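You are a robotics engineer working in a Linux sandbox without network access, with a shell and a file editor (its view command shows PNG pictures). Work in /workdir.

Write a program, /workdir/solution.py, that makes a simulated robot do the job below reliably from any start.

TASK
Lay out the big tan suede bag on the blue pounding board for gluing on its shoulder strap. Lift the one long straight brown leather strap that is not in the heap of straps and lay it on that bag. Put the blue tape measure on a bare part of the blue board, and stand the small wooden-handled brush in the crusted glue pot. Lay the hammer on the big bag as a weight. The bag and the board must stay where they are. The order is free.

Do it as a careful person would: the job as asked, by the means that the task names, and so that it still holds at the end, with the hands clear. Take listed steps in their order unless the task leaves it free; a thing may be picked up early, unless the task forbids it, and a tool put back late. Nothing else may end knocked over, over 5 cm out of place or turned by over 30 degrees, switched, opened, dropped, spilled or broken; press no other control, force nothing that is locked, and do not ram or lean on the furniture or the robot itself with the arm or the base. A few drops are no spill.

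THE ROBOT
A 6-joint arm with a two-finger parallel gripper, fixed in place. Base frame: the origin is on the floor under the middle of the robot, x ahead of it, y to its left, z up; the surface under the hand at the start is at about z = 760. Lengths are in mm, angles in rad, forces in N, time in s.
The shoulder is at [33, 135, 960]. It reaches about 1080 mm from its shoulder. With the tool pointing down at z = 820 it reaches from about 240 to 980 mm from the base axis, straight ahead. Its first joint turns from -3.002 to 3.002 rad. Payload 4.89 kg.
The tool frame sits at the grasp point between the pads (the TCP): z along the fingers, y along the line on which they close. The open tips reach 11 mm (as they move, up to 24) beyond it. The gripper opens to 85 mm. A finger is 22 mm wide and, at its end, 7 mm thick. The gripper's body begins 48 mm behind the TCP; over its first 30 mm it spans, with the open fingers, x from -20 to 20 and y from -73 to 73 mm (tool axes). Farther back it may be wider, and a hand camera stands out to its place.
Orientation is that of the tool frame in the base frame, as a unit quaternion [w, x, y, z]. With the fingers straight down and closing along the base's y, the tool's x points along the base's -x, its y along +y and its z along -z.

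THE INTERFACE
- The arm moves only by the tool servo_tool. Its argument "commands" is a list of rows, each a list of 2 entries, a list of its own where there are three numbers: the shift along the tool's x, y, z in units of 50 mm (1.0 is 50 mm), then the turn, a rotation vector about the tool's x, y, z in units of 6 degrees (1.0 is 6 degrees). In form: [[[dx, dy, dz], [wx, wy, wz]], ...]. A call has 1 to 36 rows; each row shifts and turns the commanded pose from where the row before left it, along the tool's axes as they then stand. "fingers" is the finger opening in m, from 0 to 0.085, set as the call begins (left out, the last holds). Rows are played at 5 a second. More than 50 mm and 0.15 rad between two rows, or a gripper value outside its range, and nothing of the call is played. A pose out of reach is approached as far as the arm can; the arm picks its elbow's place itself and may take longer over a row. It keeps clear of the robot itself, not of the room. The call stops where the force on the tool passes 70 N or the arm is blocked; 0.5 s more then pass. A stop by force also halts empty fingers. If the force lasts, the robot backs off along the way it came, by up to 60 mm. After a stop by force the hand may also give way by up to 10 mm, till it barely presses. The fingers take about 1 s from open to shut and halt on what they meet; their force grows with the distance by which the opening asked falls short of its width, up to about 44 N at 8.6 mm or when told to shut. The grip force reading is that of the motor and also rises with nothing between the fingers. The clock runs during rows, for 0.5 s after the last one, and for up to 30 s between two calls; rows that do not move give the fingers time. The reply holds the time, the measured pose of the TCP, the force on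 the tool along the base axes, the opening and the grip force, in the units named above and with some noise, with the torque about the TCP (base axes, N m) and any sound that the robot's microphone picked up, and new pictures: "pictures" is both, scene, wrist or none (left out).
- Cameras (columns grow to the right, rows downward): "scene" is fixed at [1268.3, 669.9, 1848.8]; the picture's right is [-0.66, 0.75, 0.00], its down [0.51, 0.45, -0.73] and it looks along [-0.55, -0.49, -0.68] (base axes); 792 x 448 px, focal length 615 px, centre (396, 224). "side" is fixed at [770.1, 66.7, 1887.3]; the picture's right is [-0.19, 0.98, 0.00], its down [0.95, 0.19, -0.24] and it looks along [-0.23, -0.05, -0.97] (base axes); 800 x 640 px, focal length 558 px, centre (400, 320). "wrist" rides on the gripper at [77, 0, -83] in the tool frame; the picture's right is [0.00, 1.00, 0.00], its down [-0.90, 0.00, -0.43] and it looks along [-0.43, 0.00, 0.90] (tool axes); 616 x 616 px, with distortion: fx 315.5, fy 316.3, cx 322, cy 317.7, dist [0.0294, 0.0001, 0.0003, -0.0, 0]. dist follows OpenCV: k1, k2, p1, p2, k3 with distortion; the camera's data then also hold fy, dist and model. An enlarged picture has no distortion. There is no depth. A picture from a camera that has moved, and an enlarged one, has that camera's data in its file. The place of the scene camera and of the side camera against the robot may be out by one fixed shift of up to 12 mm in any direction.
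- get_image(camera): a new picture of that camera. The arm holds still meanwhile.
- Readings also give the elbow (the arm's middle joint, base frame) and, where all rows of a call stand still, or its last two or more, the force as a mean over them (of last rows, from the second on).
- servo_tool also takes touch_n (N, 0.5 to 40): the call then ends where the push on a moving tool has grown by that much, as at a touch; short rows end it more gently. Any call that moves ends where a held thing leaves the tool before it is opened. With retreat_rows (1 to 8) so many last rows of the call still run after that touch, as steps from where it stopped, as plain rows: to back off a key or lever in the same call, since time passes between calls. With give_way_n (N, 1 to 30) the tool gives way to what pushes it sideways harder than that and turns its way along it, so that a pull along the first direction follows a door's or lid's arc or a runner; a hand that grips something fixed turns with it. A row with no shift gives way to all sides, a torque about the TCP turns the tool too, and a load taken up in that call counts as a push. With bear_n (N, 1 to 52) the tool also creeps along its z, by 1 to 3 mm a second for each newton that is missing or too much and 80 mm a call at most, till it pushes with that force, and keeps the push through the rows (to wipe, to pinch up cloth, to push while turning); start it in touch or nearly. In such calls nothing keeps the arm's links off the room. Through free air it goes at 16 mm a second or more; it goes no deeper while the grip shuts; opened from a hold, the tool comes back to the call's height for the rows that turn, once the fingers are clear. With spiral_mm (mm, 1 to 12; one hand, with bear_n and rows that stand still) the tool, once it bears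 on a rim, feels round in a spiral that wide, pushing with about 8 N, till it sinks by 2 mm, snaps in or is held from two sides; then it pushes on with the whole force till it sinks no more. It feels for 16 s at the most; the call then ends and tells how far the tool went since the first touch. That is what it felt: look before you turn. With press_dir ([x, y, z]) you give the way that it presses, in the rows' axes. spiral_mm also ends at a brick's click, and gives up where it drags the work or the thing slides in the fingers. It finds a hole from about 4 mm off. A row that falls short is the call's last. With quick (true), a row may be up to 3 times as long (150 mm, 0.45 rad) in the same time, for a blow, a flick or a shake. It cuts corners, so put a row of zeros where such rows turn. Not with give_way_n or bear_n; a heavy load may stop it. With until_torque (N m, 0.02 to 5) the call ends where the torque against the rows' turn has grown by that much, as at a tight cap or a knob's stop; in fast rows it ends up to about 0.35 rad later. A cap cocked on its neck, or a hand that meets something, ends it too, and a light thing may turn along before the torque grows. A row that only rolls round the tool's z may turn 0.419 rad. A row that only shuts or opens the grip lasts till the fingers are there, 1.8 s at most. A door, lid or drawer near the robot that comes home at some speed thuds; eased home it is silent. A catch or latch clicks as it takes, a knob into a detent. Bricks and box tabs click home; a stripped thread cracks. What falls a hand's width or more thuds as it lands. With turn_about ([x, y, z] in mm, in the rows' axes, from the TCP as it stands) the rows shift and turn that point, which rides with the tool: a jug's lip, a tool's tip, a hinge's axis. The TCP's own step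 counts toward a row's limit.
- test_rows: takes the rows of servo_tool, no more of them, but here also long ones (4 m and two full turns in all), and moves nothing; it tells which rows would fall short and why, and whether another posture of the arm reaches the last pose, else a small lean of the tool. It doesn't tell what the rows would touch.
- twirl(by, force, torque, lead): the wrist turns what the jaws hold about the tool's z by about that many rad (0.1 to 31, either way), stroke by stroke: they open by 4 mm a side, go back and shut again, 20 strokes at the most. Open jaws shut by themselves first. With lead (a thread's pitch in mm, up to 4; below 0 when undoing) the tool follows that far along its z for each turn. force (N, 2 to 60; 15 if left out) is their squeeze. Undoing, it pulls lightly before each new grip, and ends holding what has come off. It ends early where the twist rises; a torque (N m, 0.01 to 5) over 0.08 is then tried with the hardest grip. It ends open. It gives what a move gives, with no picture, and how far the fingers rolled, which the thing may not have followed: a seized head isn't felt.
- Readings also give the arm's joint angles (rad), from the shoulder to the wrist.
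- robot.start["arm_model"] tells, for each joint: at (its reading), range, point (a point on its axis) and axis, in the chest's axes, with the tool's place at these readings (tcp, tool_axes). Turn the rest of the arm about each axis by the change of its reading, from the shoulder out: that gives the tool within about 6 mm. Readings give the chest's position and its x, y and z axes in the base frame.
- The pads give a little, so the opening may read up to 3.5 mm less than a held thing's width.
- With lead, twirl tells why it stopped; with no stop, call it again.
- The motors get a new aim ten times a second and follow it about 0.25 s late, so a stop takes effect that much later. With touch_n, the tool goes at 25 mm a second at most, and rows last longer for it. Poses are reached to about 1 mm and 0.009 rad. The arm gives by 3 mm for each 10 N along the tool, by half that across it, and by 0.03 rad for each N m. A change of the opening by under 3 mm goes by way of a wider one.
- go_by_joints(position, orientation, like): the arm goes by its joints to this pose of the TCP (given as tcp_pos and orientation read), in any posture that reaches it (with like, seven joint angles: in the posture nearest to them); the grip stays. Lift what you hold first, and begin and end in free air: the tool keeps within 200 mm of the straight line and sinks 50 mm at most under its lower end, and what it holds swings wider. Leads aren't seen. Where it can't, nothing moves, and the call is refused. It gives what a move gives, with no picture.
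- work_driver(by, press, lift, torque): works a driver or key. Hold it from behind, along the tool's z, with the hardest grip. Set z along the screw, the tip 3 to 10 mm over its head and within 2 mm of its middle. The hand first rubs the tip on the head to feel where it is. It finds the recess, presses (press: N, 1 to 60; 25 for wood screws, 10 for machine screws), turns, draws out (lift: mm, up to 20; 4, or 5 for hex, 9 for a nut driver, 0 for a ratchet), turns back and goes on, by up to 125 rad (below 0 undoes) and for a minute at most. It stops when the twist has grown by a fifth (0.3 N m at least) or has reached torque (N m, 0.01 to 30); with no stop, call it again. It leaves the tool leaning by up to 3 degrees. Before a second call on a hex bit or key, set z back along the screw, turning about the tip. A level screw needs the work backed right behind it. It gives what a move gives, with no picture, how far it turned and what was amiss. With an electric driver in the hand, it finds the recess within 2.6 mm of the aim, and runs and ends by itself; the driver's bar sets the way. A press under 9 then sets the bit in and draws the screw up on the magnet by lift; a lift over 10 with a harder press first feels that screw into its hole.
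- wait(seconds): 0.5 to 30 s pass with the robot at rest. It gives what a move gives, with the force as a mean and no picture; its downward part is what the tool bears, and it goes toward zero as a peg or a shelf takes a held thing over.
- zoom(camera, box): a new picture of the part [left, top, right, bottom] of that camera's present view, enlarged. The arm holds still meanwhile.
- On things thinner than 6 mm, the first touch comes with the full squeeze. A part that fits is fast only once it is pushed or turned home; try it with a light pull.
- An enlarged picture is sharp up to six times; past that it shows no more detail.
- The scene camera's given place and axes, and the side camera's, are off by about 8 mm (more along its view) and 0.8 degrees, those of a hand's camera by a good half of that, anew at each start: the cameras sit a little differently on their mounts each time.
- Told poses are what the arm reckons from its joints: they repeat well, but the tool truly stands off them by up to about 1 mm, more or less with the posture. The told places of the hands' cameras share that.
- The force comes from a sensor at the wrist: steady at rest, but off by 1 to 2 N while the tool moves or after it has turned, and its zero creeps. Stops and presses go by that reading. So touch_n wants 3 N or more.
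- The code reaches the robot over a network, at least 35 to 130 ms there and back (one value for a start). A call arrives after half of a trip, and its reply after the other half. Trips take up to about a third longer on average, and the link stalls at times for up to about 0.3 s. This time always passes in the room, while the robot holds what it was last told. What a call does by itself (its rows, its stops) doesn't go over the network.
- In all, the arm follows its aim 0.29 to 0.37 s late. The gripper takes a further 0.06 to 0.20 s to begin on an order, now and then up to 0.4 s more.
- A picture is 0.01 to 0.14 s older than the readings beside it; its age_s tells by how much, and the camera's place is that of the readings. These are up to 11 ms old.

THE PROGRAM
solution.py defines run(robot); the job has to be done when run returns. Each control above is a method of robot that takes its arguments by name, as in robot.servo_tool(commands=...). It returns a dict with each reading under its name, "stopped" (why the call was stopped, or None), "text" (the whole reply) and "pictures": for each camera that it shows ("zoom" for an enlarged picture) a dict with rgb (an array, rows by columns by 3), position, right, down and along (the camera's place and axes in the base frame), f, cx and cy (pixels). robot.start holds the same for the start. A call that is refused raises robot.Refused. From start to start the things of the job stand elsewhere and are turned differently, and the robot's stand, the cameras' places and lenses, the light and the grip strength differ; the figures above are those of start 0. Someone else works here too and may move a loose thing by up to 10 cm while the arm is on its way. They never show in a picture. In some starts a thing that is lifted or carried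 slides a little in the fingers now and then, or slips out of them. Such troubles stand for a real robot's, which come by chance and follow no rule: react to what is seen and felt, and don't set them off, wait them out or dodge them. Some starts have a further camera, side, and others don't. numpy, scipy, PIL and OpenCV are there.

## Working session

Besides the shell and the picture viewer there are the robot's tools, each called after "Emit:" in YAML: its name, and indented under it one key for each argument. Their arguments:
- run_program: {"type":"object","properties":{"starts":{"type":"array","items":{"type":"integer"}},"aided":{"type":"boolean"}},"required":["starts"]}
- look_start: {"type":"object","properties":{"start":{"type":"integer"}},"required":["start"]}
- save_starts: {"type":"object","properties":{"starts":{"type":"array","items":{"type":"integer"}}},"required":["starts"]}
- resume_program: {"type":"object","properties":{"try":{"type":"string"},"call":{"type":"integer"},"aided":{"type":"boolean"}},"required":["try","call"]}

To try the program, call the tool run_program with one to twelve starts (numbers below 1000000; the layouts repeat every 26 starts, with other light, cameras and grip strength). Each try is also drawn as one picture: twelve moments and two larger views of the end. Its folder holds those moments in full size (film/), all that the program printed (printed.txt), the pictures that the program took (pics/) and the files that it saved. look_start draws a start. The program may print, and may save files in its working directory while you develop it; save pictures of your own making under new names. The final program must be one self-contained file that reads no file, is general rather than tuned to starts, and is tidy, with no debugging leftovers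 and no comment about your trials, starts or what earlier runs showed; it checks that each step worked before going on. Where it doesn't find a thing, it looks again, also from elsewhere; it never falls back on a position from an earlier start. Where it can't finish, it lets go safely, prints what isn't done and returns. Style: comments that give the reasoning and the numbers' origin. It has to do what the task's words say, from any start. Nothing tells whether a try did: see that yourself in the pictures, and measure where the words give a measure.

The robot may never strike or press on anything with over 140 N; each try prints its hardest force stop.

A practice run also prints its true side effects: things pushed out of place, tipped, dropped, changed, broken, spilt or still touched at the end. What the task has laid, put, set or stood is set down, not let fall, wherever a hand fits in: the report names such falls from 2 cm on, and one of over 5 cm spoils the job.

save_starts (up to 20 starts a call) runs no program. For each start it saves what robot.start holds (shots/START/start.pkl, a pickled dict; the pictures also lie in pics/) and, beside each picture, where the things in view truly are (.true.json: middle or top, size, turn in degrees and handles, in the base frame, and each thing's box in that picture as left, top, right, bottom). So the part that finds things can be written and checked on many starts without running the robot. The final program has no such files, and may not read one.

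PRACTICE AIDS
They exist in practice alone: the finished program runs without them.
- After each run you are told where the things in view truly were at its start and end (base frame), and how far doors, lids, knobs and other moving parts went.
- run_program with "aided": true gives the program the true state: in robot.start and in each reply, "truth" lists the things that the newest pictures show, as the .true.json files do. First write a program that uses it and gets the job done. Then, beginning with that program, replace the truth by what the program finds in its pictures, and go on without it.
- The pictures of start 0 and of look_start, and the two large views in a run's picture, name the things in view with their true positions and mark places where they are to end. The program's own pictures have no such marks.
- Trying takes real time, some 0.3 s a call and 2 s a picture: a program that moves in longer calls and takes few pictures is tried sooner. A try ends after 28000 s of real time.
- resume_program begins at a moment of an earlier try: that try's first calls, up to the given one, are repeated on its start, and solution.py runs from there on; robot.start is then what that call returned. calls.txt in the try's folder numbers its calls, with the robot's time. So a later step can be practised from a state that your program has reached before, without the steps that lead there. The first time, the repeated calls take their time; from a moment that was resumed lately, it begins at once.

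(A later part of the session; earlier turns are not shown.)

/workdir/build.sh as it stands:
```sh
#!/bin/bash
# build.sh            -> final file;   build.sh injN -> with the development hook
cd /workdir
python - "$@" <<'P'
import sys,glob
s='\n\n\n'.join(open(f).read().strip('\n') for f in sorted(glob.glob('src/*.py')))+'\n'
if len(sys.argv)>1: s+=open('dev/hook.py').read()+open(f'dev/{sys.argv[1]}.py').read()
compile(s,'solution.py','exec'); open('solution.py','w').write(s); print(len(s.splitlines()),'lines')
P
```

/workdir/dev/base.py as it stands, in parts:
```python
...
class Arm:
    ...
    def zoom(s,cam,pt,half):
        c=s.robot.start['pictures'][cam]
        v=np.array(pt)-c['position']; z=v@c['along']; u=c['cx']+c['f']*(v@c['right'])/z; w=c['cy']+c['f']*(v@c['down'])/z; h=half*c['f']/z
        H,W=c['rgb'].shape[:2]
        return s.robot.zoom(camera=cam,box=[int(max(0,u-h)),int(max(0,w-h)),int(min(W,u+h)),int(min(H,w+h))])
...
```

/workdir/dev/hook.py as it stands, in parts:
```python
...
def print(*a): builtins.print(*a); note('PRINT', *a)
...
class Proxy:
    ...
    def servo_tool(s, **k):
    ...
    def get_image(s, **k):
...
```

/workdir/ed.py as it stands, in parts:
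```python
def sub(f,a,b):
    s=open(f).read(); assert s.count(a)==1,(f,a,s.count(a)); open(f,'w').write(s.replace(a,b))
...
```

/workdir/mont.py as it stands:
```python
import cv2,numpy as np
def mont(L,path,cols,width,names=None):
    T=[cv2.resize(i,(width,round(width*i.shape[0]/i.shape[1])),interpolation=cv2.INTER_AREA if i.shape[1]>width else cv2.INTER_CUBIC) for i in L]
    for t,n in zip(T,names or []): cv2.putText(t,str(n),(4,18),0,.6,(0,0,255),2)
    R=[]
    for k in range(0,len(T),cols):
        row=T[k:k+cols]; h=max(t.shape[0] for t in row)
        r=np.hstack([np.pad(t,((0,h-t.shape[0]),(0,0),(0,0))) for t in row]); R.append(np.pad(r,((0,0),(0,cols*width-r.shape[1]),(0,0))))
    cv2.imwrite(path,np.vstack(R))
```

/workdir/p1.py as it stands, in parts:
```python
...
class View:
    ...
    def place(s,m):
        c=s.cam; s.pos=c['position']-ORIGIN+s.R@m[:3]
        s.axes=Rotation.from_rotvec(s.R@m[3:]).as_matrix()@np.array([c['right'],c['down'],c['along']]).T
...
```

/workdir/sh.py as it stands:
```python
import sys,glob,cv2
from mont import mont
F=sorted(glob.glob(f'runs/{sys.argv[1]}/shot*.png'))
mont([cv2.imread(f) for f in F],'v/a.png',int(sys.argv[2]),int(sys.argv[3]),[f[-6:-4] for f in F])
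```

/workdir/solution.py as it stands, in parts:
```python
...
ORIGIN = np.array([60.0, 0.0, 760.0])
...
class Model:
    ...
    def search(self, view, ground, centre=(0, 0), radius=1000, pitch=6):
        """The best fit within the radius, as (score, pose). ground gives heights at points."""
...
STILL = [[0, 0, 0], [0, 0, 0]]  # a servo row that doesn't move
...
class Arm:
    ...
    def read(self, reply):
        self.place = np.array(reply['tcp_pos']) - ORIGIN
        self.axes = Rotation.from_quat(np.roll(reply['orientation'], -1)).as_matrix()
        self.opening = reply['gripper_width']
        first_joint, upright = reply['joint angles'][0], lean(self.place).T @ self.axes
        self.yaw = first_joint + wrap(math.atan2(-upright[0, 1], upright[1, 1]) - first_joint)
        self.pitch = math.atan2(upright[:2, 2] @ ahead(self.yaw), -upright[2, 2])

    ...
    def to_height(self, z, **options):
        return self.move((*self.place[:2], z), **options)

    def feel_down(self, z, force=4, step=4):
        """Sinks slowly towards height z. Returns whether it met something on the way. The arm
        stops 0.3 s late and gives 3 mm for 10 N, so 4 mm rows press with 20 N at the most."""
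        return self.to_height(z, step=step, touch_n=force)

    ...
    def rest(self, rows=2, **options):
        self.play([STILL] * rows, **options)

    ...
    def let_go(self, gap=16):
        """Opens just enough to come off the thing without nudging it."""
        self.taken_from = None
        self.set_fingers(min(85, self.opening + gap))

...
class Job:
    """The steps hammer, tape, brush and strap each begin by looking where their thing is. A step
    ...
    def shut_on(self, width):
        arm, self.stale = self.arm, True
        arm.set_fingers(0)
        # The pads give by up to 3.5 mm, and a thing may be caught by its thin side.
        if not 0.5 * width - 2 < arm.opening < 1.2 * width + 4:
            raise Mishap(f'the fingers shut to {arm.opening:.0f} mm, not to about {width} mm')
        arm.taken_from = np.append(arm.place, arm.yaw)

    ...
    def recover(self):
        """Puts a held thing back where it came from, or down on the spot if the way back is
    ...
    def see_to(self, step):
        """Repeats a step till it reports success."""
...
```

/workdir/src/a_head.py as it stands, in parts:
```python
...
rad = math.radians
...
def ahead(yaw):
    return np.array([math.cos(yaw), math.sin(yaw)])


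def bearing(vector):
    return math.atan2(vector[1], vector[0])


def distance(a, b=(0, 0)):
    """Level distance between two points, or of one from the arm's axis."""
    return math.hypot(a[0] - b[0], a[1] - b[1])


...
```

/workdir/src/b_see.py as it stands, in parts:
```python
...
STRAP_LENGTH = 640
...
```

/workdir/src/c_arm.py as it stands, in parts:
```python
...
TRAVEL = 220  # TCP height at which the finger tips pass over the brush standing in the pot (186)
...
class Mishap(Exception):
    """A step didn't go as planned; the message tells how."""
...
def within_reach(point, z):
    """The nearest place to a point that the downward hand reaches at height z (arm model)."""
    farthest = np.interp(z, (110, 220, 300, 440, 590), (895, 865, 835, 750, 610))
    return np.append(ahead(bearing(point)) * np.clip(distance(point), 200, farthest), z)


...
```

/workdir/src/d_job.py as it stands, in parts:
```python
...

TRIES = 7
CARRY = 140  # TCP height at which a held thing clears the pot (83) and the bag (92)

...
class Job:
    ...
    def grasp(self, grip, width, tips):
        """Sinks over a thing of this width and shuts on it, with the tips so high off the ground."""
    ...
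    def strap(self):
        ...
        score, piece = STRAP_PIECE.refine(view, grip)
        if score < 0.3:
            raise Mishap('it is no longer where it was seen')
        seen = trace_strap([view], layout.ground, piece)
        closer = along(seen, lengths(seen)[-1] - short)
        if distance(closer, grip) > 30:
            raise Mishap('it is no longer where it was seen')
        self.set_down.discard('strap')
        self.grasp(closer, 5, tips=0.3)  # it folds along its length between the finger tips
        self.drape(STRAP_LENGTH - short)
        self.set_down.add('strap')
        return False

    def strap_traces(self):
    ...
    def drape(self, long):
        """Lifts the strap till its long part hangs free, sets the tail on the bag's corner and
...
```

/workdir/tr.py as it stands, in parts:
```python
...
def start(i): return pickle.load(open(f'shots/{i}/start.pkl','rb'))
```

View /workdir/v/a.png

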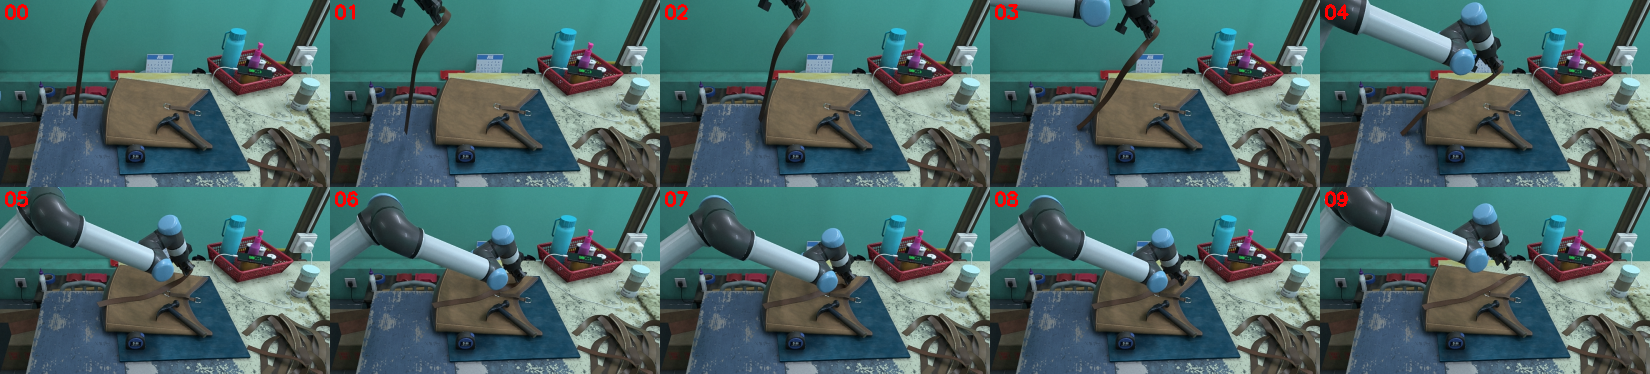

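```bash
cd /workdir && python - <<'E'
import glob,re
for f in sorted(glob.glob('runs/0[23]*/log.txt')):
    L=open(f).read().split('\n'); step=''
    for i,l in enumerate(L):
        if l.startswith('STEP'): step=l.split()[1]
        if step=='strap' and "'fingers': 0.0}" in l:
            w=[re.search(r' w ([\d.]+)',x).group(1) for x in L[i:i+12] if ' w ' in x]
            print(f[5:-8], ' '.join(w[:10]))
E
python - <<'E'
import glob
s='\n\n\n'.join(open(f).read() for f in sorted(glob.glob('/workdir/src/*.py')))
s+='''
def run(robot):
    r=robot.start; print(r['text'][:420])
    r=robot.servo_tool(commands=[STILL]*2,pictures='wrist'); print(r['gripper_width'])
    im=robot.zoom(camera='wrist',box=[212,390,432,610])['pictures']['zoom']['rgb']; cv2.imwrite('shot00.png',im[:,:,::-1])
    arm=Arm(robot); arm.read(r); arm.to_height(arm.place[2]+40,step=10); arm.rest(); print(arm.opening)
    im=robot.zoom(camera='wrist',box=[212,390,432,610])['pictures']['zoom']['rgb']; cv2.imwrite('shot01.png',im[:,:,::-1])
'''
open('/workdir/solution.py','w').write(s)
E
```

```text
020_start140 6.4 1.6 1.3 17.3 17.3 85.1 85.1 85.1 85.1
020_start141 4.1 4.1 4.1 4.1 4.1 4.1 4.1 4.1 4.1 4.1
020_start142 3.1 3.1 3.1 3.1 3.1 3.1 3.1 3.1 3.1 3.1
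020_start143 3.5 3.5 3.5 3.5 3.5 3.5 3.5 3.5 3.5 3.5
020_start144 3.3 3.3 3.3 3.3 3.3 3.3 3.3 3.3 3.3 3.3
020_start145 4.4 4.4 3.2 3.2 3.2 3.2 3.2 3.2 3.2 3.2
020_start146 3.6 3.6 3.6 3.6 3.6 3.6 3.6 3.6 3.6 3.6
020_start147 3.1 3.1 3.1 3.1 3.1 3.1 3.1 3.1 3.1 3.1
020_start148 4.3 4.3 4.3 4.3 4.3 4.3 4.3 4.3 4.3 4.7
020_start149 3.5 3.5 3.5 3.5 3.5 3.5 3.5 3.5 3.5 3.5
020_start150 3.7 3.7 3.7 3.7 3.7 3.7 3.7 3.7 3.7 3.9
020_start151 3.2 3.2 3.2 3.2 3.2 3.2 3.2 3.2 3.2 3.2
023_start152 3.1 3.1 3.1 3.1 3.1 3.1 3.1 3.1 3.1 3.1
023_start155 3.6 3.6 3.6 3.6 3.6 3.6 3.6 3.6 3.6 3.6
023_start161 5.9 5.9 5.9 5.9 5.9 5.9 5.9 5.9 5.9 5.9
023_start162 3.6 3.6 3.6 3.6 3.6 3.6 3.6 3.6 3.6 3.6
023_start165 3.6 3.6 3.6 3.6 3.6 3.6 3.6 3.6 3.6 3.6
025_start156 4.8 4.8 4.8 4.8 4.8 4.8 4.8 4.8 4.8 4.8
025_start163 4.8 4.8 4.8 4.8 4.8 4.8 4.8 4.8 4.8 4.8
025_start168 5.1 5.1 5.1 5.1 5.1 5.1 5.1 5.1 5.1 5.1
025_start174 4.2 4.2 4.2 4.2 4.2 4.2 4.2 4.2 4.2 4.2
025_start180 4.1 4.1 3.6 3.6 3.6 3.6 3.6 3.6 3.6 3.6
025_start187 3.3 3.3 3.3 3.3 3.3 3.7 3.7 3.3 3.7 3.7
025_start188 3.2 3.2 3.2 3.2 3.2 3.2 3.2 3.2 3.2 3.2
033_start189 3.5 3.5 3.5 3.5 3.5 3.5 3.5 3.5 3.5 3.5
033_start204 3.9 3.9 3.9 3.9 3.9 3.9 3.9 3.9 3.9 3.9
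033_start206 3.3 3.3 3.3 3.3 3.3 3.3 3.3 3.3 3.3 3.3
033_start208 5.6 3.1 3.1 3.1 3.1 3.1 3.1 3.1 3.1 3.1
033_start212 3.6 3.6 3.6 3.6 3.6 3.6 3.6 3.6 3.6 3.6
033_start213 4.1 4.1 3.6 3.6 3.6 3.6 3.6 3.6 3.6 3.6
033_start214 0.0 15.5 15.8 15.8 84.8 84.8 84.8 84.8
033_start214 3.3 3.3 3.3 3.3 3.3 3.3 3.3 3.3 3.3 3.3
033_start220 4.5 4.5 4.5 4.5 4.5 4.5 4.5 4.5 4.5 4.5
033_start226 3.6 3.6 3.6 3.6 3.6 3.6 3.6 3.6 3.6 3.6
033_start230 3.9 3.9 3.5 3.5 3.5 3.5 3.5 3.5 3.5 3.5
033_start233 3.6 3.6 3.6 3.6 3.6 3.6 3.6 3.6 3.6 3.6
033_start256 5.5 3.3 3.3 3.3 3.3 3.3 3.3 3.3 3.3 3.3
036_start52004 3.7 3.7 3.7 3.7 3.7 3.7 3.7 3.7 3.7 3.7
036_start795998 3.2 3.2 3.6 3.6 3.6 3.6 3.6 3.6 3.6 3.6
```

Emit:
resume_program:
  try: "044_start456613"
  call: 193

```text
start 456613: the program ran to its end; ended at 337 s after 5 calls; force stops 0; side effects: strap is still touched; picture: runs/050_start456613/film.png
truly, at the start (base frame, mm): long shoulder strap middle [400.0, -51.0, 761.0], its own corners [[379.0, 269.0, 761.0], [395.0, -371.0, 761.0], [421.0, -370.0, 761.0], [405.0, 269.0, 761.0]], 100% lying open; suede shoulder bag middle [754.0, 312.0, 788.0]; tape measure middle [294.0, 113.0, 793.0], turned 58.0 degrees; pounding board top [825.0, 235.0, 770.0], turned -87.0 degrees; glue brush middle [527.0, -167.0, 763.0], turned 124.0 degrees; crusted glue pot middle [476.0, -441.0, 801.0], turned 34.0 degrees; cobbler's hammer middle [685.0, -308.0, 774.0], turned -90.0 degrees
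truly, at the end (base frame, mm): long shoulder strap middle [397.0, -50.0, 776.0], its own corners [[346.0, 258.0, 787.0], [387.0, -366.0, 761.0], [413.0, -366.0, 761.0], [352.0, 257.0, 762.0]], 88% lying open; suede shoulder bag middle [754.0, 312.0, 786.0]; tape measure middle [655.0, 25.0, 803.0], turned 0.0 degrees; pounding board top [825.0, 235.0, 770.0], turned -87.0 degrees; glue brush middle [501.0, -406.0, 868.0], turned -127.0 degrees; crusted glue pot middle [481.0, -432.0, 801.0], turned 32.0 degrees; cobbler's hammer middle [846.0, 148.0, 793.0], turned -57.0 degrees
clock: 333.4
tcp_pos: [397.6, 100.4, 789.4]
orientation: [-0.005, 0.716, -0.698, 0.008]
ft_force: [4.0, 1.3, 11.7]
mean force: [-0.78, 0.61, 17.2]
torque: [0.02, -0.18, 0.0]
gripper_width: 3.2
grip_force: 37.9
joint angles: [-0.099, 0.119, 0.0, 2.571, 2.705, 1.573, -1.696]
elbow: [110.0, 2.0, 1381.8]
joints allow a turn about the tool's z of: [4.712, -1.222]
chest position: [0.1, -0.1, 960.0]
chest axes: [[1.0, 0.0, 
3.2
1.6
```

```bash
cd /workdir && grep -n -A14 "fingers': 0.0}" runs/020_start140/log.txt | awk '/ 120 rows/{p=1} p' | head -16 | cut -c1-200; cat ed.py; python - <<'E'
import glob
s='\n\n\n'.join(open(f).read() for f in sorted(glob.glob('/workdir/src/*.py')))
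s+='''
N=[0]
def shot(robot,point,half=330):
    c=robot.get_image(camera='scene'); T={t['name']:t for t in c.get('truth') or []}; c=c['pictures']['scene']
    d=np.array(point[:3])+ORIGIN-c['position']; z=d@c['along']; u=c['cx']+c['f']*(d@c['right'])/z; v=c['cy']+c['f']*(d@c['down'])/z; h=half*c['f']/z
    im=robot.zoom(camera='scene',box=[int(max(0,u-h)),int(max(0,v-h)),int(min(791,u+h)),int(min(447,v+h))])['pictures']['zoom']['rgb']
    cv2.imwrite(f'shot{N[0]:02d}.png',im[:,:,::-1]); N[0]+=1
def run(robot):
    arm=Arm(robot); p=arm.place.copy(); shot(robot,p,220)
    arm.to_height(p[2]+40,step=10); print(arm.opening); shot(robot,p,220)
    arm.feel_down(p[2]); print(arm.place); shot(robot,p,220)
    arm.let_go(42); shot(robot,p,220)
    arm.to_height(220); shot(robot,p,220)
'''
open('/workdir/solution.py','w').write(s)
E
```

```text
159:  120 rows3 [336.3 199.4  28.2] F [-3.0, 0.2, 12.4] Tq [0.0, -0.1, -0.01] w 6.4 t 214.2 {'fingers': 0.0} 
160-  121 rows20 [342.7  51.1 580.6] F [-0.4, 0.3, -0.5] Tq [-0.03, -0.04, -0.01] w 1.6 t 218.9  
161-  122 rows14 [516.2 249.2 583.4] F [-0.6, 1.6, -0.1] Tq [-0.24, -0.11, -0.07] w 1.3 t 222.5  
162-PRINT strap: it slipped out of the fingers
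163-  123 rows3 [516.1 249.1 583.8] F [-0.1, 1.5, 0.7] Tq [-0.24, -0.01, -0.07] w 17.3 t 224.2 {'fingers': 0.0173} 
164-  124 rows9 [516.2 247.1 219.7] F [1.4, 0.4, -0.1] Tq [-0.07, 0.18, 0.0] w 17.3 t 226.7  
165-STEP strap
166-  125 rows12 [129.2 400.7 439.3] F [-0.1, -0.5, 0.0] Tq [0.07, 0.01, 0.0] w 85.1 t 229.8 {'fingers': 0.085} 
167-  126 rows2 [129.4 400.7 439.1] F [0.3, -0.1, -0.1] Tq [0.02, 0.04, 0.0] w 85.1 t 230.9  
168-  pic 23 strap/survey ([512.0, 266.0, 38.0], None, None, 0.79)
169-  128 rows6 [339.8 246.6 439.7] F [1.0, 0.4, -0.1] Tq [-0.08, 0.13, -0.01] w 85.1 t 232.9 {'fingers': 0.085} 
170-  129 rows2 [339.7 246.6 439.6] F [1.0, 0.5, -0.1] Tq [-0.08, 0.13, 0.0] w 85.1 t 234.0  
171-  pic 24 strap/survey ([512.0, 266.0, 38.0], None, None, 0.79)
172-  131 rows6 [419.5  -0.  440.1] F [1.6, 0.2, 0.3] Tq [-0.05, 0.2, 0.0] w 85.1 t 236.0 {'fingers': 0.085} 
173-  132 rows2 [4.195e+02 1.000e-01 4.401e+02] F [1.5, 0.4, -0.2] Tq [-0.07, 0.19, 0.0] w 85.1 t 237.1  
def sub(f,a,b):
    s=open(f).read(); assert s.count(a)==1,(f,a,s.count(a)); open(f,'w').write(s.replace(a,b))
def between(f,a,b,new):
    s=open(f).read(); i=s.index(a); j=s.index(b,i); open(f,'w').write(s[:i]+new+s[j:])
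A,B,C,D='src/a_head.py','src/b_see.py','src/c_arm.py','src/d_job.py'
```

Emit:
resume_program:
  try: "044_start456613"
  call: 193

```text
start 456613: the program ran to its end; ended at 342 s after 14 calls; force stops 0; side effects: none; picture: runs/051_start456613/film.png
truly, at the start (base frame, mm): long shoulder strap middle [400.0, -51.0, 761.0], its own corners [[379.0, 269.0, 761.0], [395.0, -371.0, 761.0], [421.0, -370.0, 761.0], [405.0, 269.0, 761.0]], 100% lying open; suede shoulder bag middle [754.0, 312.0, 788.0]; tape measure middle [294.0, 113.0, 793.0], turned 58.0 degrees; pounding board top [825.0, 235.0, 770.0], turned -87.0 degrees; glue brush middle [527.0, -167.0, 763.0], turned 124.0 degrees; crusted glue pot middle [476.0, -441.0, 801.0], turned 34.0 degrees; cobbler's hammer middle [685.0, -308.0, 774.0], turned -90.0 degrees
truly, at the end (base frame, mm): long shoulder strap middle [400.0, -51.0, 761.0], its own corners [[386.0, 269.0, 761.0], [386.0, -371.0, 761.0], [412.0, -371.0, 761.0], [412.0, 269.0, 761.0]], 100% lying open; suede shoulder bag middle [754.0, 312.0, 786.0]; tape measure middle [655.0, 25.0, 803.0], turned 0.0 degrees; pounding board top [825.0, 235.0, 770.0], turned -87.0 degrees; glue brush middle [501.0, -406.0, 868.0], turned -127.0 degrees; crusted glue pot middle [481.0, -432.0, 801.0], turned 32.0 degrees; cobbler's hammer middle [846.0, 148.0, 793.0], turned -57.0 degrees
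1.6
[336.7 100.2  45.7]
```

```bash
cd /workdir && python sh.py 051_start456613 5 330
```

```text
(no output)
```

View /workdir/v/a.png

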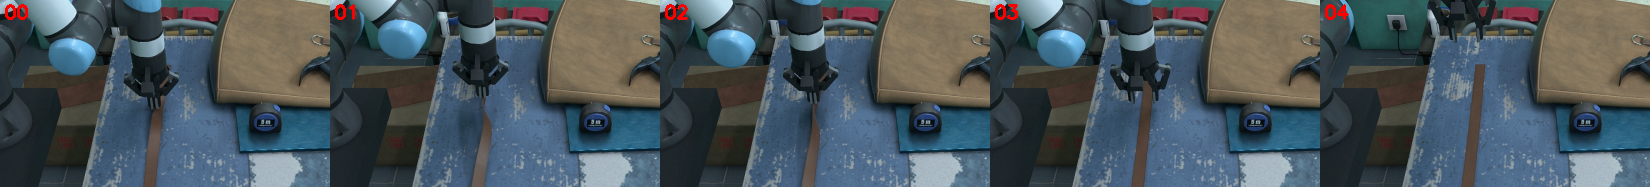

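```bash
cd /workdir && python - <<'E'
from ed import *
sub(C,'''    return np.append(ahead(bearing(point)) * np.clip(distance(point), 200, farthest), z)
''','''    # Raised, from 55 degrees to the left on, the upper arm meets the robot's body inside 390 mm.
    nearest = np.interp(bearing(point), (rad(50), rad(56)), (200, 420)) if z >= TRAVEL else 200
    return np.append(ahead(bearing(point)) * np.clip(distance(point), nearest, farthest), z)
''')
sub(D,'''        self.grasp(closer, 5, tips=0.3)  # it folds along its length between the finger tips
        self.drape(STRAP_LENGTH - short)
        self.set_down.add('strap')
        return False
''','''        self.pinch(closer)
        self.drape(STRAP_LENGTH - short)
        self.set_down.add('strap')
        return False

    def pinch(self, grip):
        """Shuts on the strap, which folds along its length between the finger tips, and tries
        the hold with a short lift."""
        arm = self.arm
        self.grasp(grip, 5, tips=0.3)
        pinched_at = arm.place[2]
        arm.to_height(pinched_at + 40, step=10)
        # The fold reads over 3 mm, a single layer 1.6. That is a hold on one edge only, from
        # which the strap would hang askew and might slip out high up.
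        if arm.opening < 2.4:
            arm.feel_down(pinched_at)
            arm.let_go(42)
            raise Mishap('it was only caught by its edge')
''')
sub(D,'TRIES = 7\n','TRIES = 9  # to a step; each slip costs one, and so does the look that confirms the step\n')
E
./build.sh inj0; grep -n "within_reach" src/*.py | cut -c1-150
```

```text
1097 lines
src/c_arm.py:34:def within_reach(point, z):
src/c_arm.py:114:            self.move(within_reach(self.place, TRAVEL), pitch=0.0, step=30)
src/c_arm.py:137:        self.travel(within_reach(point[:2] + 62 * ahead(yaw), TRAVEL + point[2]), yaw, **options)
src/d_job.py:43:        self.arm.travel(within_reach(centre[:2] - 130 * ahead(yaw), 470), yaw, rad(5), fingers=0.085)
src/d_job.py:94:        if distance(within_reach(grip, 0), grip) > 20:
src/d_job.py:96:        self.arm.travel(within_reach(grip, TRAVEL), grip[3], fingers=opening / 1000)
src/d_job.py:137:        arm.move(within_reach(goal, CARRY), goal[3], step=28, swing=True)
src/d_job.py:150:                arm.move(within_reach(arm.place, max(TRAVEL, arm.place[2])), pitch=0.0, step=30)
src/d_job.py:151:                arm.move(within_reach(back, TRAVEL), back[3], step=28, swing=True)
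src/d_job.py:156:            arm.travel(within_reach(arm.place, TRAVEL), arm.yaw)
src/d_job.py:266:        arm.travel(within_reach(grip, TRAVEL), bearing(-way), fingers=0.045)
src/d_job.py:347:        arm.move(within_reach(pot[:2] + 90 * ahead(yaw), 300), pitch=0.0, step=30)
src/d_job.py:417:        arm.move(within_reach(arm.place[:2] - 150 * ahead(arm.yaw), top), step=30)
```

Emit:
run_program:
  starts: [976626,456613,26014,26007]
  aided: true

```text
start 976626: the program ran to its end; ended at 357 s after 211 calls; force stops 0; side effects: none; picture: runs/052_start976626/film.png
truly, at the start (base frame, mm): long shoulder strap middle [248.0, 318.0, 761.0], its own corners [[7.0, 529.0, 761.0], [470.0, 87.0, 761.0], [488.0, 106.0, 761.0], [25.0, 548.0, 761.0]], 100% lying open; suede shoulder bag middle [241.0, 825.0, 788.0]; tape measure middle [111.0, 539.0, 793.0], turned -90.0 degrees; pounding board top [346.0, 820.0, 770.0], turned -42.0 degrees; glue brush middle [519.0, 189.0, 763.0], turned 42.0 degrees; crusted glue pot middle [656.0, 72.0, 801.0], turned 141.0 degrees; cobbler's hammer middle [631.0, 338.0, 774.0], turned -45.0 degrees
truly, at the end (base frame, mm): long shoulder strap middle [271.0, 845.0, 793.0], its own corners [[305.0, 1161.0, 785.0], [216.0, 535.0, 830.0], [240.0, 530.0, 823.0], [331.0, 1157.0, 783.0]], 100% lying open; suede shoulder bag middle [241.0, 825.0, 786.0]; tape measure middle [376.0, 558.0, 803.0], turned -136.0 degrees; pounding board top [346.0, 820.0, 770.0], turned -42.0 degrees; glue brush middle [641.0, 112.0, 868.0], turned -72.0 degrees; crusted glue pot middle [652.0, 80.0, 801.0], turned 141.0 degrees; cobbler's hammer middle [422.0, 775.0, 793.0], turned -12.0 degrees
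All done.

start 456613: the program ran to its end; ended at 416 s after 243 calls; force stops 0; side effects: none; picture: runs/052_start456613/film.png
truly, at the start (base frame, mm): long shoulder strap middle [400.0, -51.0, 761.0], its own corners [[379.0, 269.0, 761.0], [395.0, -371.0, 761.0], [421.0, -370.0, 761.0], [405.0, 269.0, 761.0]], 100% lying open; suede shoulder bag middle [754.0, 312.0, 788.0]; tape measure middle [294.0, 113.0, 793.0], turned 58.0 degrees; pounding board top [825.0, 235.0, 770.0], turned -87.0 degrees; glue brush middle [527.0, -167.0, 763.0], turned 124.0 degrees; crusted glue pot middle [476.0, -441.0, 801.0], turned 34.0 degrees; cobbler's hammer middle [685.0, -308.0, 774.0], turned -90.0 degrees
truly, at the end (base frame, mm): long shoulder strap middle [803.0, 311.0, 790.0], its own corners [[1043.0, 521.0, 781.0], [555.0, 116.0, 826.0], [571.0, 96.0, 821.0], [1059.0, 501.0, 778.0]], 100% lying open; suede shoulder bag middle [749.0, 315.0, 786.0]; tape measure middle [653.0, 24.0, 803.0], turned 0.0 degrees; pounding board top [825.0, 235.0, 770.0], turned -87.0 degrees; glue brush middle [501.0, -407.0, 868.0], turned -128.0 degrees; crusted glue pot middle [480.0, -434.0, 801.0], turned 34.0 degrees; cobbler's hammer middle [845.0, 153.0, 793.0], turned -54.0 degrees
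tape: it slipped out of the fingers
tape: it slipped out of the fingers
All done.

start 26014: the program ran to its end; ended at 347 s after 211 calls; force stops 0; side effects: none; picture: runs/052_start26014/film.png
truly, at the start (base frame, mm): long shoulder strap middle [248.0, 318.0, 761.0], its own corners [[7.0, 529.0, 761.0], [470.0, 87.0, 761.0], [488.0, 106.0, 761.0], [25.0, 548.0, 761.0]], 100% lying open; suede shoulder bag middle [242.0, 825.0, 788.0]; tape measure middle [111.0, 539.0, 793.0], turned -90.0 degrees; pounding board top [346.0, 820.0, 770.0], turned -42.0 degrees; glue brush middle [519.0, 189.0, 763.0], turned 42.0 degrees; crusted glue pot middle [656.0, 72.0, 801.0], turned 141.0 degrees; cobbler's hammer middle [632.0, 338.0, 774.0], turned -45.0 degrees
truly, at the end (base frame, mm): long shoulder strap middle [277.0, 847.0, 792.0], its own corners [[311.0, 1164.0, 786.0], [227.0, 535.0, 826.0], [252.0, 532.0, 820.0], [336.0, 1159.0, 782.0]], 100% lying open; suede shoulder bag middle [242.0, 825.0, 786.0]; tape measure middle [377.0, 555.0, 803.0], turned -136.0 degrees; pounding board top [346.0, 820.0, 770.0], turned -42.0 degrees; glue brush middle [643.0, 113.0, 868.0], turned -72.0 degrees; crusted glue pot middle [654.0, 81.0, 801.0], turned 143.0 degrees; cobbler's hammer middle [420.0, 773.0, 793.0], turned -11.0 degrees
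All done.

start 26007: the program ran to its end; ended at 368 s after 211 calls; force stops 0; side effects: none; picture: runs/052_start26007/film.png
truly, at the start (base frame, mm): long shoulder strap middle [390.0, 176.0, 763.0], its own corners [[149.0, 386.0, 761.0], [611.0, -55.0, 761.0], [629.0, -37.0, 761.0], [167.0, 405.0, 761.0]], 100% lying open; suede shoulder bag middle [383.0, 683.0, 788.0]; tape measure middle [240.0, 206.0, 793.0], turned -178.0 degrees; pounding board top [488.0, 678.0, 770.0], turned -42.0 degrees; glue brush middle [492.0, 167.0, 767.0], turned -160.0 degrees; crusted glue pot middle [685.0, -122.0, 801.0], turned -24.0 degrees; cobbler's hammer middle [773.0, 196.0, 774.0], turned -45.0 degrees
truly, at the end (base frame, mm): long shoulder strap middle [414.0, 718.0, 791.0], its own corners [[451.0, 1034.0, 780.0], [364.0, 407.0, 833.0], [389.0, 404.0, 827.0], [476.0, 1030.0, 775.0]], 100% lying open; suede shoulder bag middle [378.0, 683.0, 786.0]; tape measure middle [521.0, 411.0, 803.0], turned -135.0 degrees; pounding board top [488.0, 678.0, 770.0], turned -42.0 degrees; glue brush middle [686.0, -95.0, 868.0], turned 45.0 degrees; crusted glue pot middle [685.0, -115.0, 801.0], turned -25.0 degrees; cobbler's hammer middle [559.0, 634.0, 793.0], turned -9.0 degrees
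All done.
```

```bash
cd /workdir && ./build.sh && cat >> solution.py <<'E'

def run(robot):
    job=Job(robot); job.grasp=lambda grip,w,tips: job.shut_on(w)
    try: job.pinch(None); print('no trigger', job.arm.opening)
    except Mishap as m: print(m); job.recover()
    del job.grasp
    job.see_to(job.bag); job.stale=True
    print('strap', job.see_to(job.strap))
E
```

```text
1015 lines
```

Emit:
resume_program:
  try: "044_start456613"
  call: 192

```text
start 456613: the program ran to its end; ended at 1014 s after 445 calls; force stops 0; side effects: none; picture: runs/053_start456613/film.png
truly, at the start (base frame, mm): long shoulder strap middle [400.0, -51.0, 761.0], its own corners [[379.0, 269.0, 761.0], [395.0, -371.0, 761.0], [421.0, -370.0, 761.0], [405.0, 269.0, 761.0]], 100% lying open; suede shoulder bag middle [754.0, 312.0, 788.0]; tape measure middle [294.0, 113.0, 793.0], turned 58.0 degrees; pounding board top [825.0, 235.0, 770.0], turned -87.0 degrees; glue brush middle [527.0, -167.0, 763.0], turned 124.0 degrees; crusted glue pot middle [476.0, -441.0, 801.0], turned 34.0 degrees; cobbler's hammer middle [685.0, -308.0, 774.0], turned -90.0 degrees
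truly, at the end (base frame, mm): long shoulder strap middle [803.0, 308.0, 792.0], its own corners [[1054.0, 503.0, 781.0], [544.0, 128.0, 831.0], [559.0, 107.0, 825.0], [1069.0, 482.0, 780.0]], 100% lying open; suede shoulder bag middle [754.0, 312.0, 786.0]; tape measure middle [655.0, 25.0, 803.0], turned 0.0 degrees; pounding board top [825.0, 235.0, 770.0], turned -87.0 degrees; glue brush middle [501.0, -406.0, 868.0], turned -127.0 degrees; crusted glue pot middle [481.0, -432.0, 801.0], turned 32.0 degrees; cobbler's hammer middle [846.0, 148.0, 793.0], turned -57.0 degrees; front D-ring middle [819.0, 354.0, 781.0], turned 73.0 degrees; back D-ring middle [955.0, 314.0, 772.0], turned -106.0 degrees; blue pounding board middle [825.0, 235.0, 765.0], turned -87.0 degrees; phone plug middle [1179.0, 578.0, 840.0], turned -108.0 degrees; black earbud case middle [1187.0, 531.0, 777.0], turned -66.0 degrees; marking chalk middle [1172.0, 583.0, 768.0], turned -65.0 degrees; teal flask middle [1169.0, 656.0, 875.0], turned -90.0 degrees; flask lid middle [1162.0, 670.0, 933.0], turned -90.0 degrees; clear plastic bag middle [795.0, 689.0, 624.0]
the fingers shut to 0 mm, not to about 5 mm
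strap: it was only caught by its edge
strap: the fingers shut to 10 mm, not to about 5 mm
strap: it was only caught by its edge
strap: the fingers shut to 11 mm, not to about 5 mm
strap: stopped in row 1: the held thing left the tool; the commanded pose is now the measured one
strap: the fingers shut to 11 mm, not to about 5 mm
strap: the fingers shut to 10 mm, not to about 5 mm
strap: the fingers shut to 11 mm, not to about 5 mm
strap False
```

```bash
cd /workdir; awk 'NR>=192{d=$2-p; p=$2; printf "%s:%.1f%s ", $1,d,($4=="get_image"?"P":"")}' runs/053_start456613/calls.txt | sed -E 's/[0-9]+:[0-9.]+ [0-9]+:1\.[0-3] ([0-9]+):0\.[0-2]P/[\1]/g'; echo; ls runs/053_start456613/pics | grep wrist.png | wc -l;  ls runs/053_start456613/pics | grep wrist.png | tr -d 'a-z_.' | tr '\n' ' '
```

```text
192:331.8 193:2.7 194:1.5 195:2.2 196:0.9 [199] [202] [205] [208] [211] [214] [217] [220] [223] [226] [229] [232] [235] [238] [241] [244] [247] [250] [253] [256] 257:5.2 [260] 261:1.7 262:8.0 263:1.9 264:0.9 265:1.0 266:2.6 267:2.1 268:1.5 269:2.7 270:1.9 271:1.8 272:2.1 273:0.9 [276] [279] [282] [285] [288] [291] [294] [297] 298:3.3 299:2.1 300:0.1P 301:4.9 [304] 305:2.1 306:8.0 307:1.9 308:0.9 309:0.9 310:2.4 311:1.7 312:1.8 313:2.1 314:1.0 [317] [320] [323] [326] [329] [332] [335] [338] [341] [344] [347] 348:5.7 [351] 352:1.1 353:7.9 354:1.9 355:1.0 356:0.9 357:2.8 358:2.4 359:1.5 360:3.3 361:1.9 362:1.8 363:2.1 364:1.0 [367] [370] [373] [376] [379] [382] [385] [388] [391] 392:4.5 [395] 396:1.1 397:7.9 398:1.9 399:1.0 400:0.9 401:1.9 402:1.8 403:1.7 404:2.2 405:0.9 [408] [411] [414] [417] [420] [423] [426] 427:2.6 428:2.1 429:0.0P [432] [435] [438] 439:4.2 [442] 443:1.2 444:7.9 445:2.0 446:0.9 447:1.0 448:1.6 449:1.7 450:2.3 451:1.0 [454] [457] [460] [463] [466] [469] [472] [475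] [478] 479:4.7 [482] 483:1.1 484:8.0 485:1.9 486:0.9 487:0.9 488:2.3 489:1.8 490:1.7 491:2.2 492:0.9 [495] [498] [501] [504] [507] [510] [513] [516] [519] [522] 523:4.2 524:2.0 525:0.1P 526:4.8 [529] 530:1.1 531:7.9 532:2.0 533:0.9 534:1.0 535:2.1 536:3.2 537:1.6 538:3.0 539:1.0 [542] [545] [548] [551] [554] [557] [560] [563] [566] 567:4.2 [570] 571:1.2 572:7.9 573:2.0 574:0.9 575:0.9 576:2.2 577:1.7 578:1.7 579:2.2 580:1.0 [583] [586] [589] [592] [595] [598] [601] [604] [607] [610] [613] 614:4.5 [617] 618:1.1 619:7.9 620:2.0 621:0.9 622:0.9 623:2.0 624:1.8 625:1.5 626:4.5 627:3.6 628:1.9 629:1.8 630:2.2 631:2.4 632:3.1 633:2.3 634:1.4 635:2.1 636:2.0 637:1.3 
109
236 239 242 245 248 251 255 258 261 264 267 271 274 277 280 283 286 290 293 296 300 318 321 324 327 330 333 336 340 343 347 361 364 367 370 374 377 380 383 386 389 392 397 414 417 420 423 426 429 432 435 439 443 457 460 463 466 469 472 475 478 481 484 488 492 504 507 511 514 517 520 523 526 529 533 547 550 553 556 559 562 565 568 572 575 578 582 596 599 602 605 608 611 614 617 620 624 638 641 644 647 650 653 656 659 662 666 669 673 
```

View /workdir/runs/053_start456613/film.png

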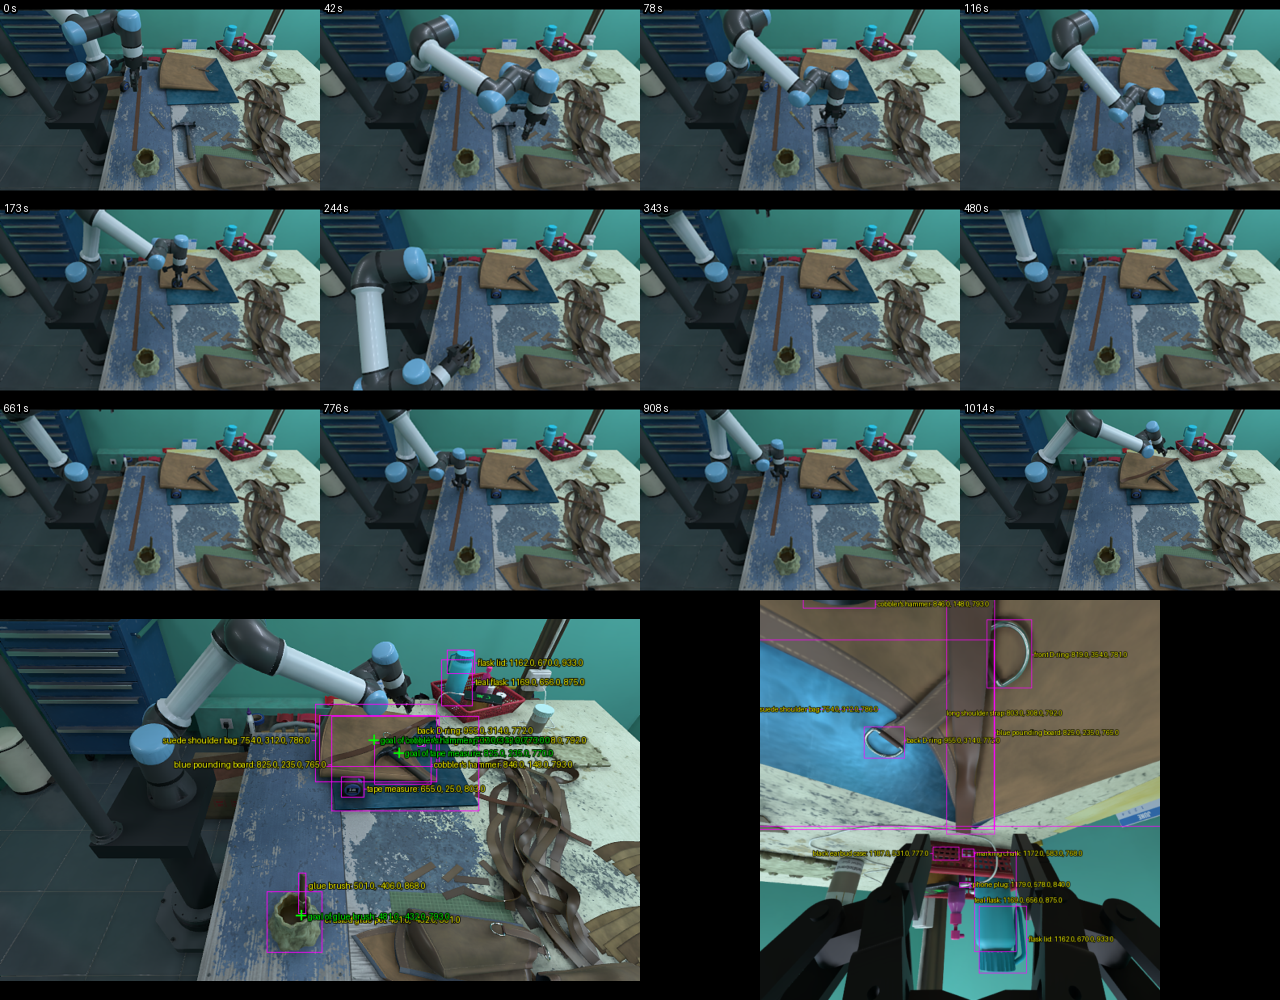

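```bash
cd /workdir && cat > dev/mk.py <<'E'
# mk.py body.py : solution = sources + shot helpers + body
import sys,glob
s='\n\n\n'.join(open(f).read() for f in sorted(glob.glob('/workdir/src/*.py')))
s+='''
N=[0]
def save(im): cv2.imwrite(f'shot{N[0]:02d}.png',im[:,:,::-1]); N[0]+=1
def shot(robot,point,half=330):
    c=robot.start['pictures'].get('scene') or robot.get_image(camera='scene')['pictures']['scene']; robot.start['pictures']['scene']=c
    d=np.array(point[:3])+ORIGIN-c['position']; z=d@c['along']; u=c['cx']+c['f']*(d@c['right'])/z; v=c['cy']+c['f']*(d@c['down'])/z; h=half*c['f']/z
    save(robot.zoom(camera='scene',box=[int(max(0,u-h)),int(max(0,v-h)),int(min(791,u+h)),int(min(447,v+h))])['pictures']['zoom']['rgb'])
def wshot(robot,box=(212,370,432,590)): save(robot.zoom(camera='wrist',box=list(box))['pictures']['zoom']['rgb'])
def show(tag,r):
    print(tag, np.round(np.array(r['tcp_pos'])-ORIGIN,1), 'F',r['ft_force'],'Tq',r['torque'],'w',r['gripper_width'],'g',r['grip_force'],'t',r['clock'], (r.get('stopped') or '')[:80])
def strap_truth(robot):
    T={t['name']:t for t in robot.get_image(camera='scene').get('truth') or []}; s=T.get('long shoulder strap',{})
    c=[v for k,v in s.items() if 'corner' in k]; return np.array(c[0])-ORIGIN if c else None
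'''+open(sys.argv[1]).read()
compile(s,'s','exec'); open('/workdir/solution.py','w').write(s)
E
cat > dev/q1.py <<'E'
def run(robot):
    show('start',robot.start); arm=Arm(robot); print('yaw',np.degrees([arm.yaw,arm.pitch]).round(2), arm.axes[:,2].round(3))
    print(strap_truth(robot).round(1).tolist()); wshot(robot)
    show('16',robot.servo_tool(commands=[STILL]*3,fingers=0.016)); wshot(robot)
    show('0',robot.servo_tool(commands=[STILL]*3,fingers=0.0)); wshot(robot)
    show('0b',robot.servo_tool(commands=[STILL]*8)); wshot(robot)
    r=robot.servo_tool(commands=[[[0,0,-0.2],[0,0,0]]]*4); show('up',r); wshot(robot)
E
python dev/mk.py dev/q1.py
```

```text
(no output)
```

Emit:
resume_program:
  try: "053_start456613"
  call: 309
  aided: true

```text
start 456613: the program ran to its end; ended at 516 s after 10 calls; force stops 0; side effects: strap is still touched; picture: runs/054_start456613/film.png
truly, at the start (base frame, mm): long shoulder strap middle [400.0, -51.0, 761.0], its own corners [[379.0, 269.0, 761.0], [395.0, -371.0, 761.0], [421.0, -370.0, 761.0], [405.0, 269.0, 761.0]], 100% lying open; suede shoulder bag middle [754.0, 312.0, 788.0]; tape measure middle [294.0, 113.0, 793.0], turned 58.0 degrees; pounding board top [825.0, 235.0, 770.0], turned -87.0 degrees; glue brush middle [527.0, -167.0, 763.0], turned 124.0 degrees; crusted glue pot middle [476.0, -441.0, 801.0], turned 34.0 degrees; cobbler's hammer middle [685.0, -308.0, 774.0], turned -90.0 degrees
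truly, at the end (base frame, mm): long shoulder strap middle [411.0, -48.0, 779.0], its own corners [[415.0, 253.0, 766.0], [376.0, -361.0, 761.0], [402.0, -363.0, 761.0], [441.0, 250.0, 764.0]], 100% lying open; suede shoulder bag middle [754.0, 312.0, 786.0]; tape measure middle [655.0, 25.0, 803.0], turned 0.0 degrees; pounding board top [825.0, 235.0, 770.0], turned -87.0 degrees; glue brush middle [501.0, -406.0, 868.0], turned -127.0 degrees; crusted glue pot middle [481.0, -432.0, 801.0], turned 32.0 degrees; cobbler's hammer middle [846.0, 148.0, 793.0], turned -57.0 degrees; blue pounding board middle [825.0, 235.0, 765.0], turned -87.0 degrees
start [360.2 102.4  23.9] F [0.0, 0.2, 0.2] Tq [-0.05, -0.03, -0.01] w 45.2 g 0.0 t 506.7 
yaw [87.73  0.  ] [ 0.003 -0.    -1.   ]
[[380.0, 268.0, 1.0], [354.0, 269.0, 1.0], [318.0, -369.0, 1.0], [344.0, -371.0, 1.0]]
16 [359.9 102.4  24.5] F [0.5, -0.2, -0.2] Tq [0.03, 0.03, 0.02] w 14.4 g 5.3 t 509.6 
0 [359.9 102.5  24.8] F [0.7, 0.0, -0.1] Tq [0.0, 0.02, -0.01] w 10.4 g 36.4 t 511.4 
0b [360.2 101.8  27.6] F [-0.7, -0.6, 9.0] Tq [0.01, 0.1, 0.01] w 6.8 g 22.6 t 513.9 
up [359.9 102.   64. ] F [0.4, -0.1, -0.9] Tq [-0.01, 0.03, -0.03] w 3.6 g 11.5 t 515.6
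```

```bash
cd /workdir && python sh.py 054_start456613 5 330
```

```text
(no output)
```

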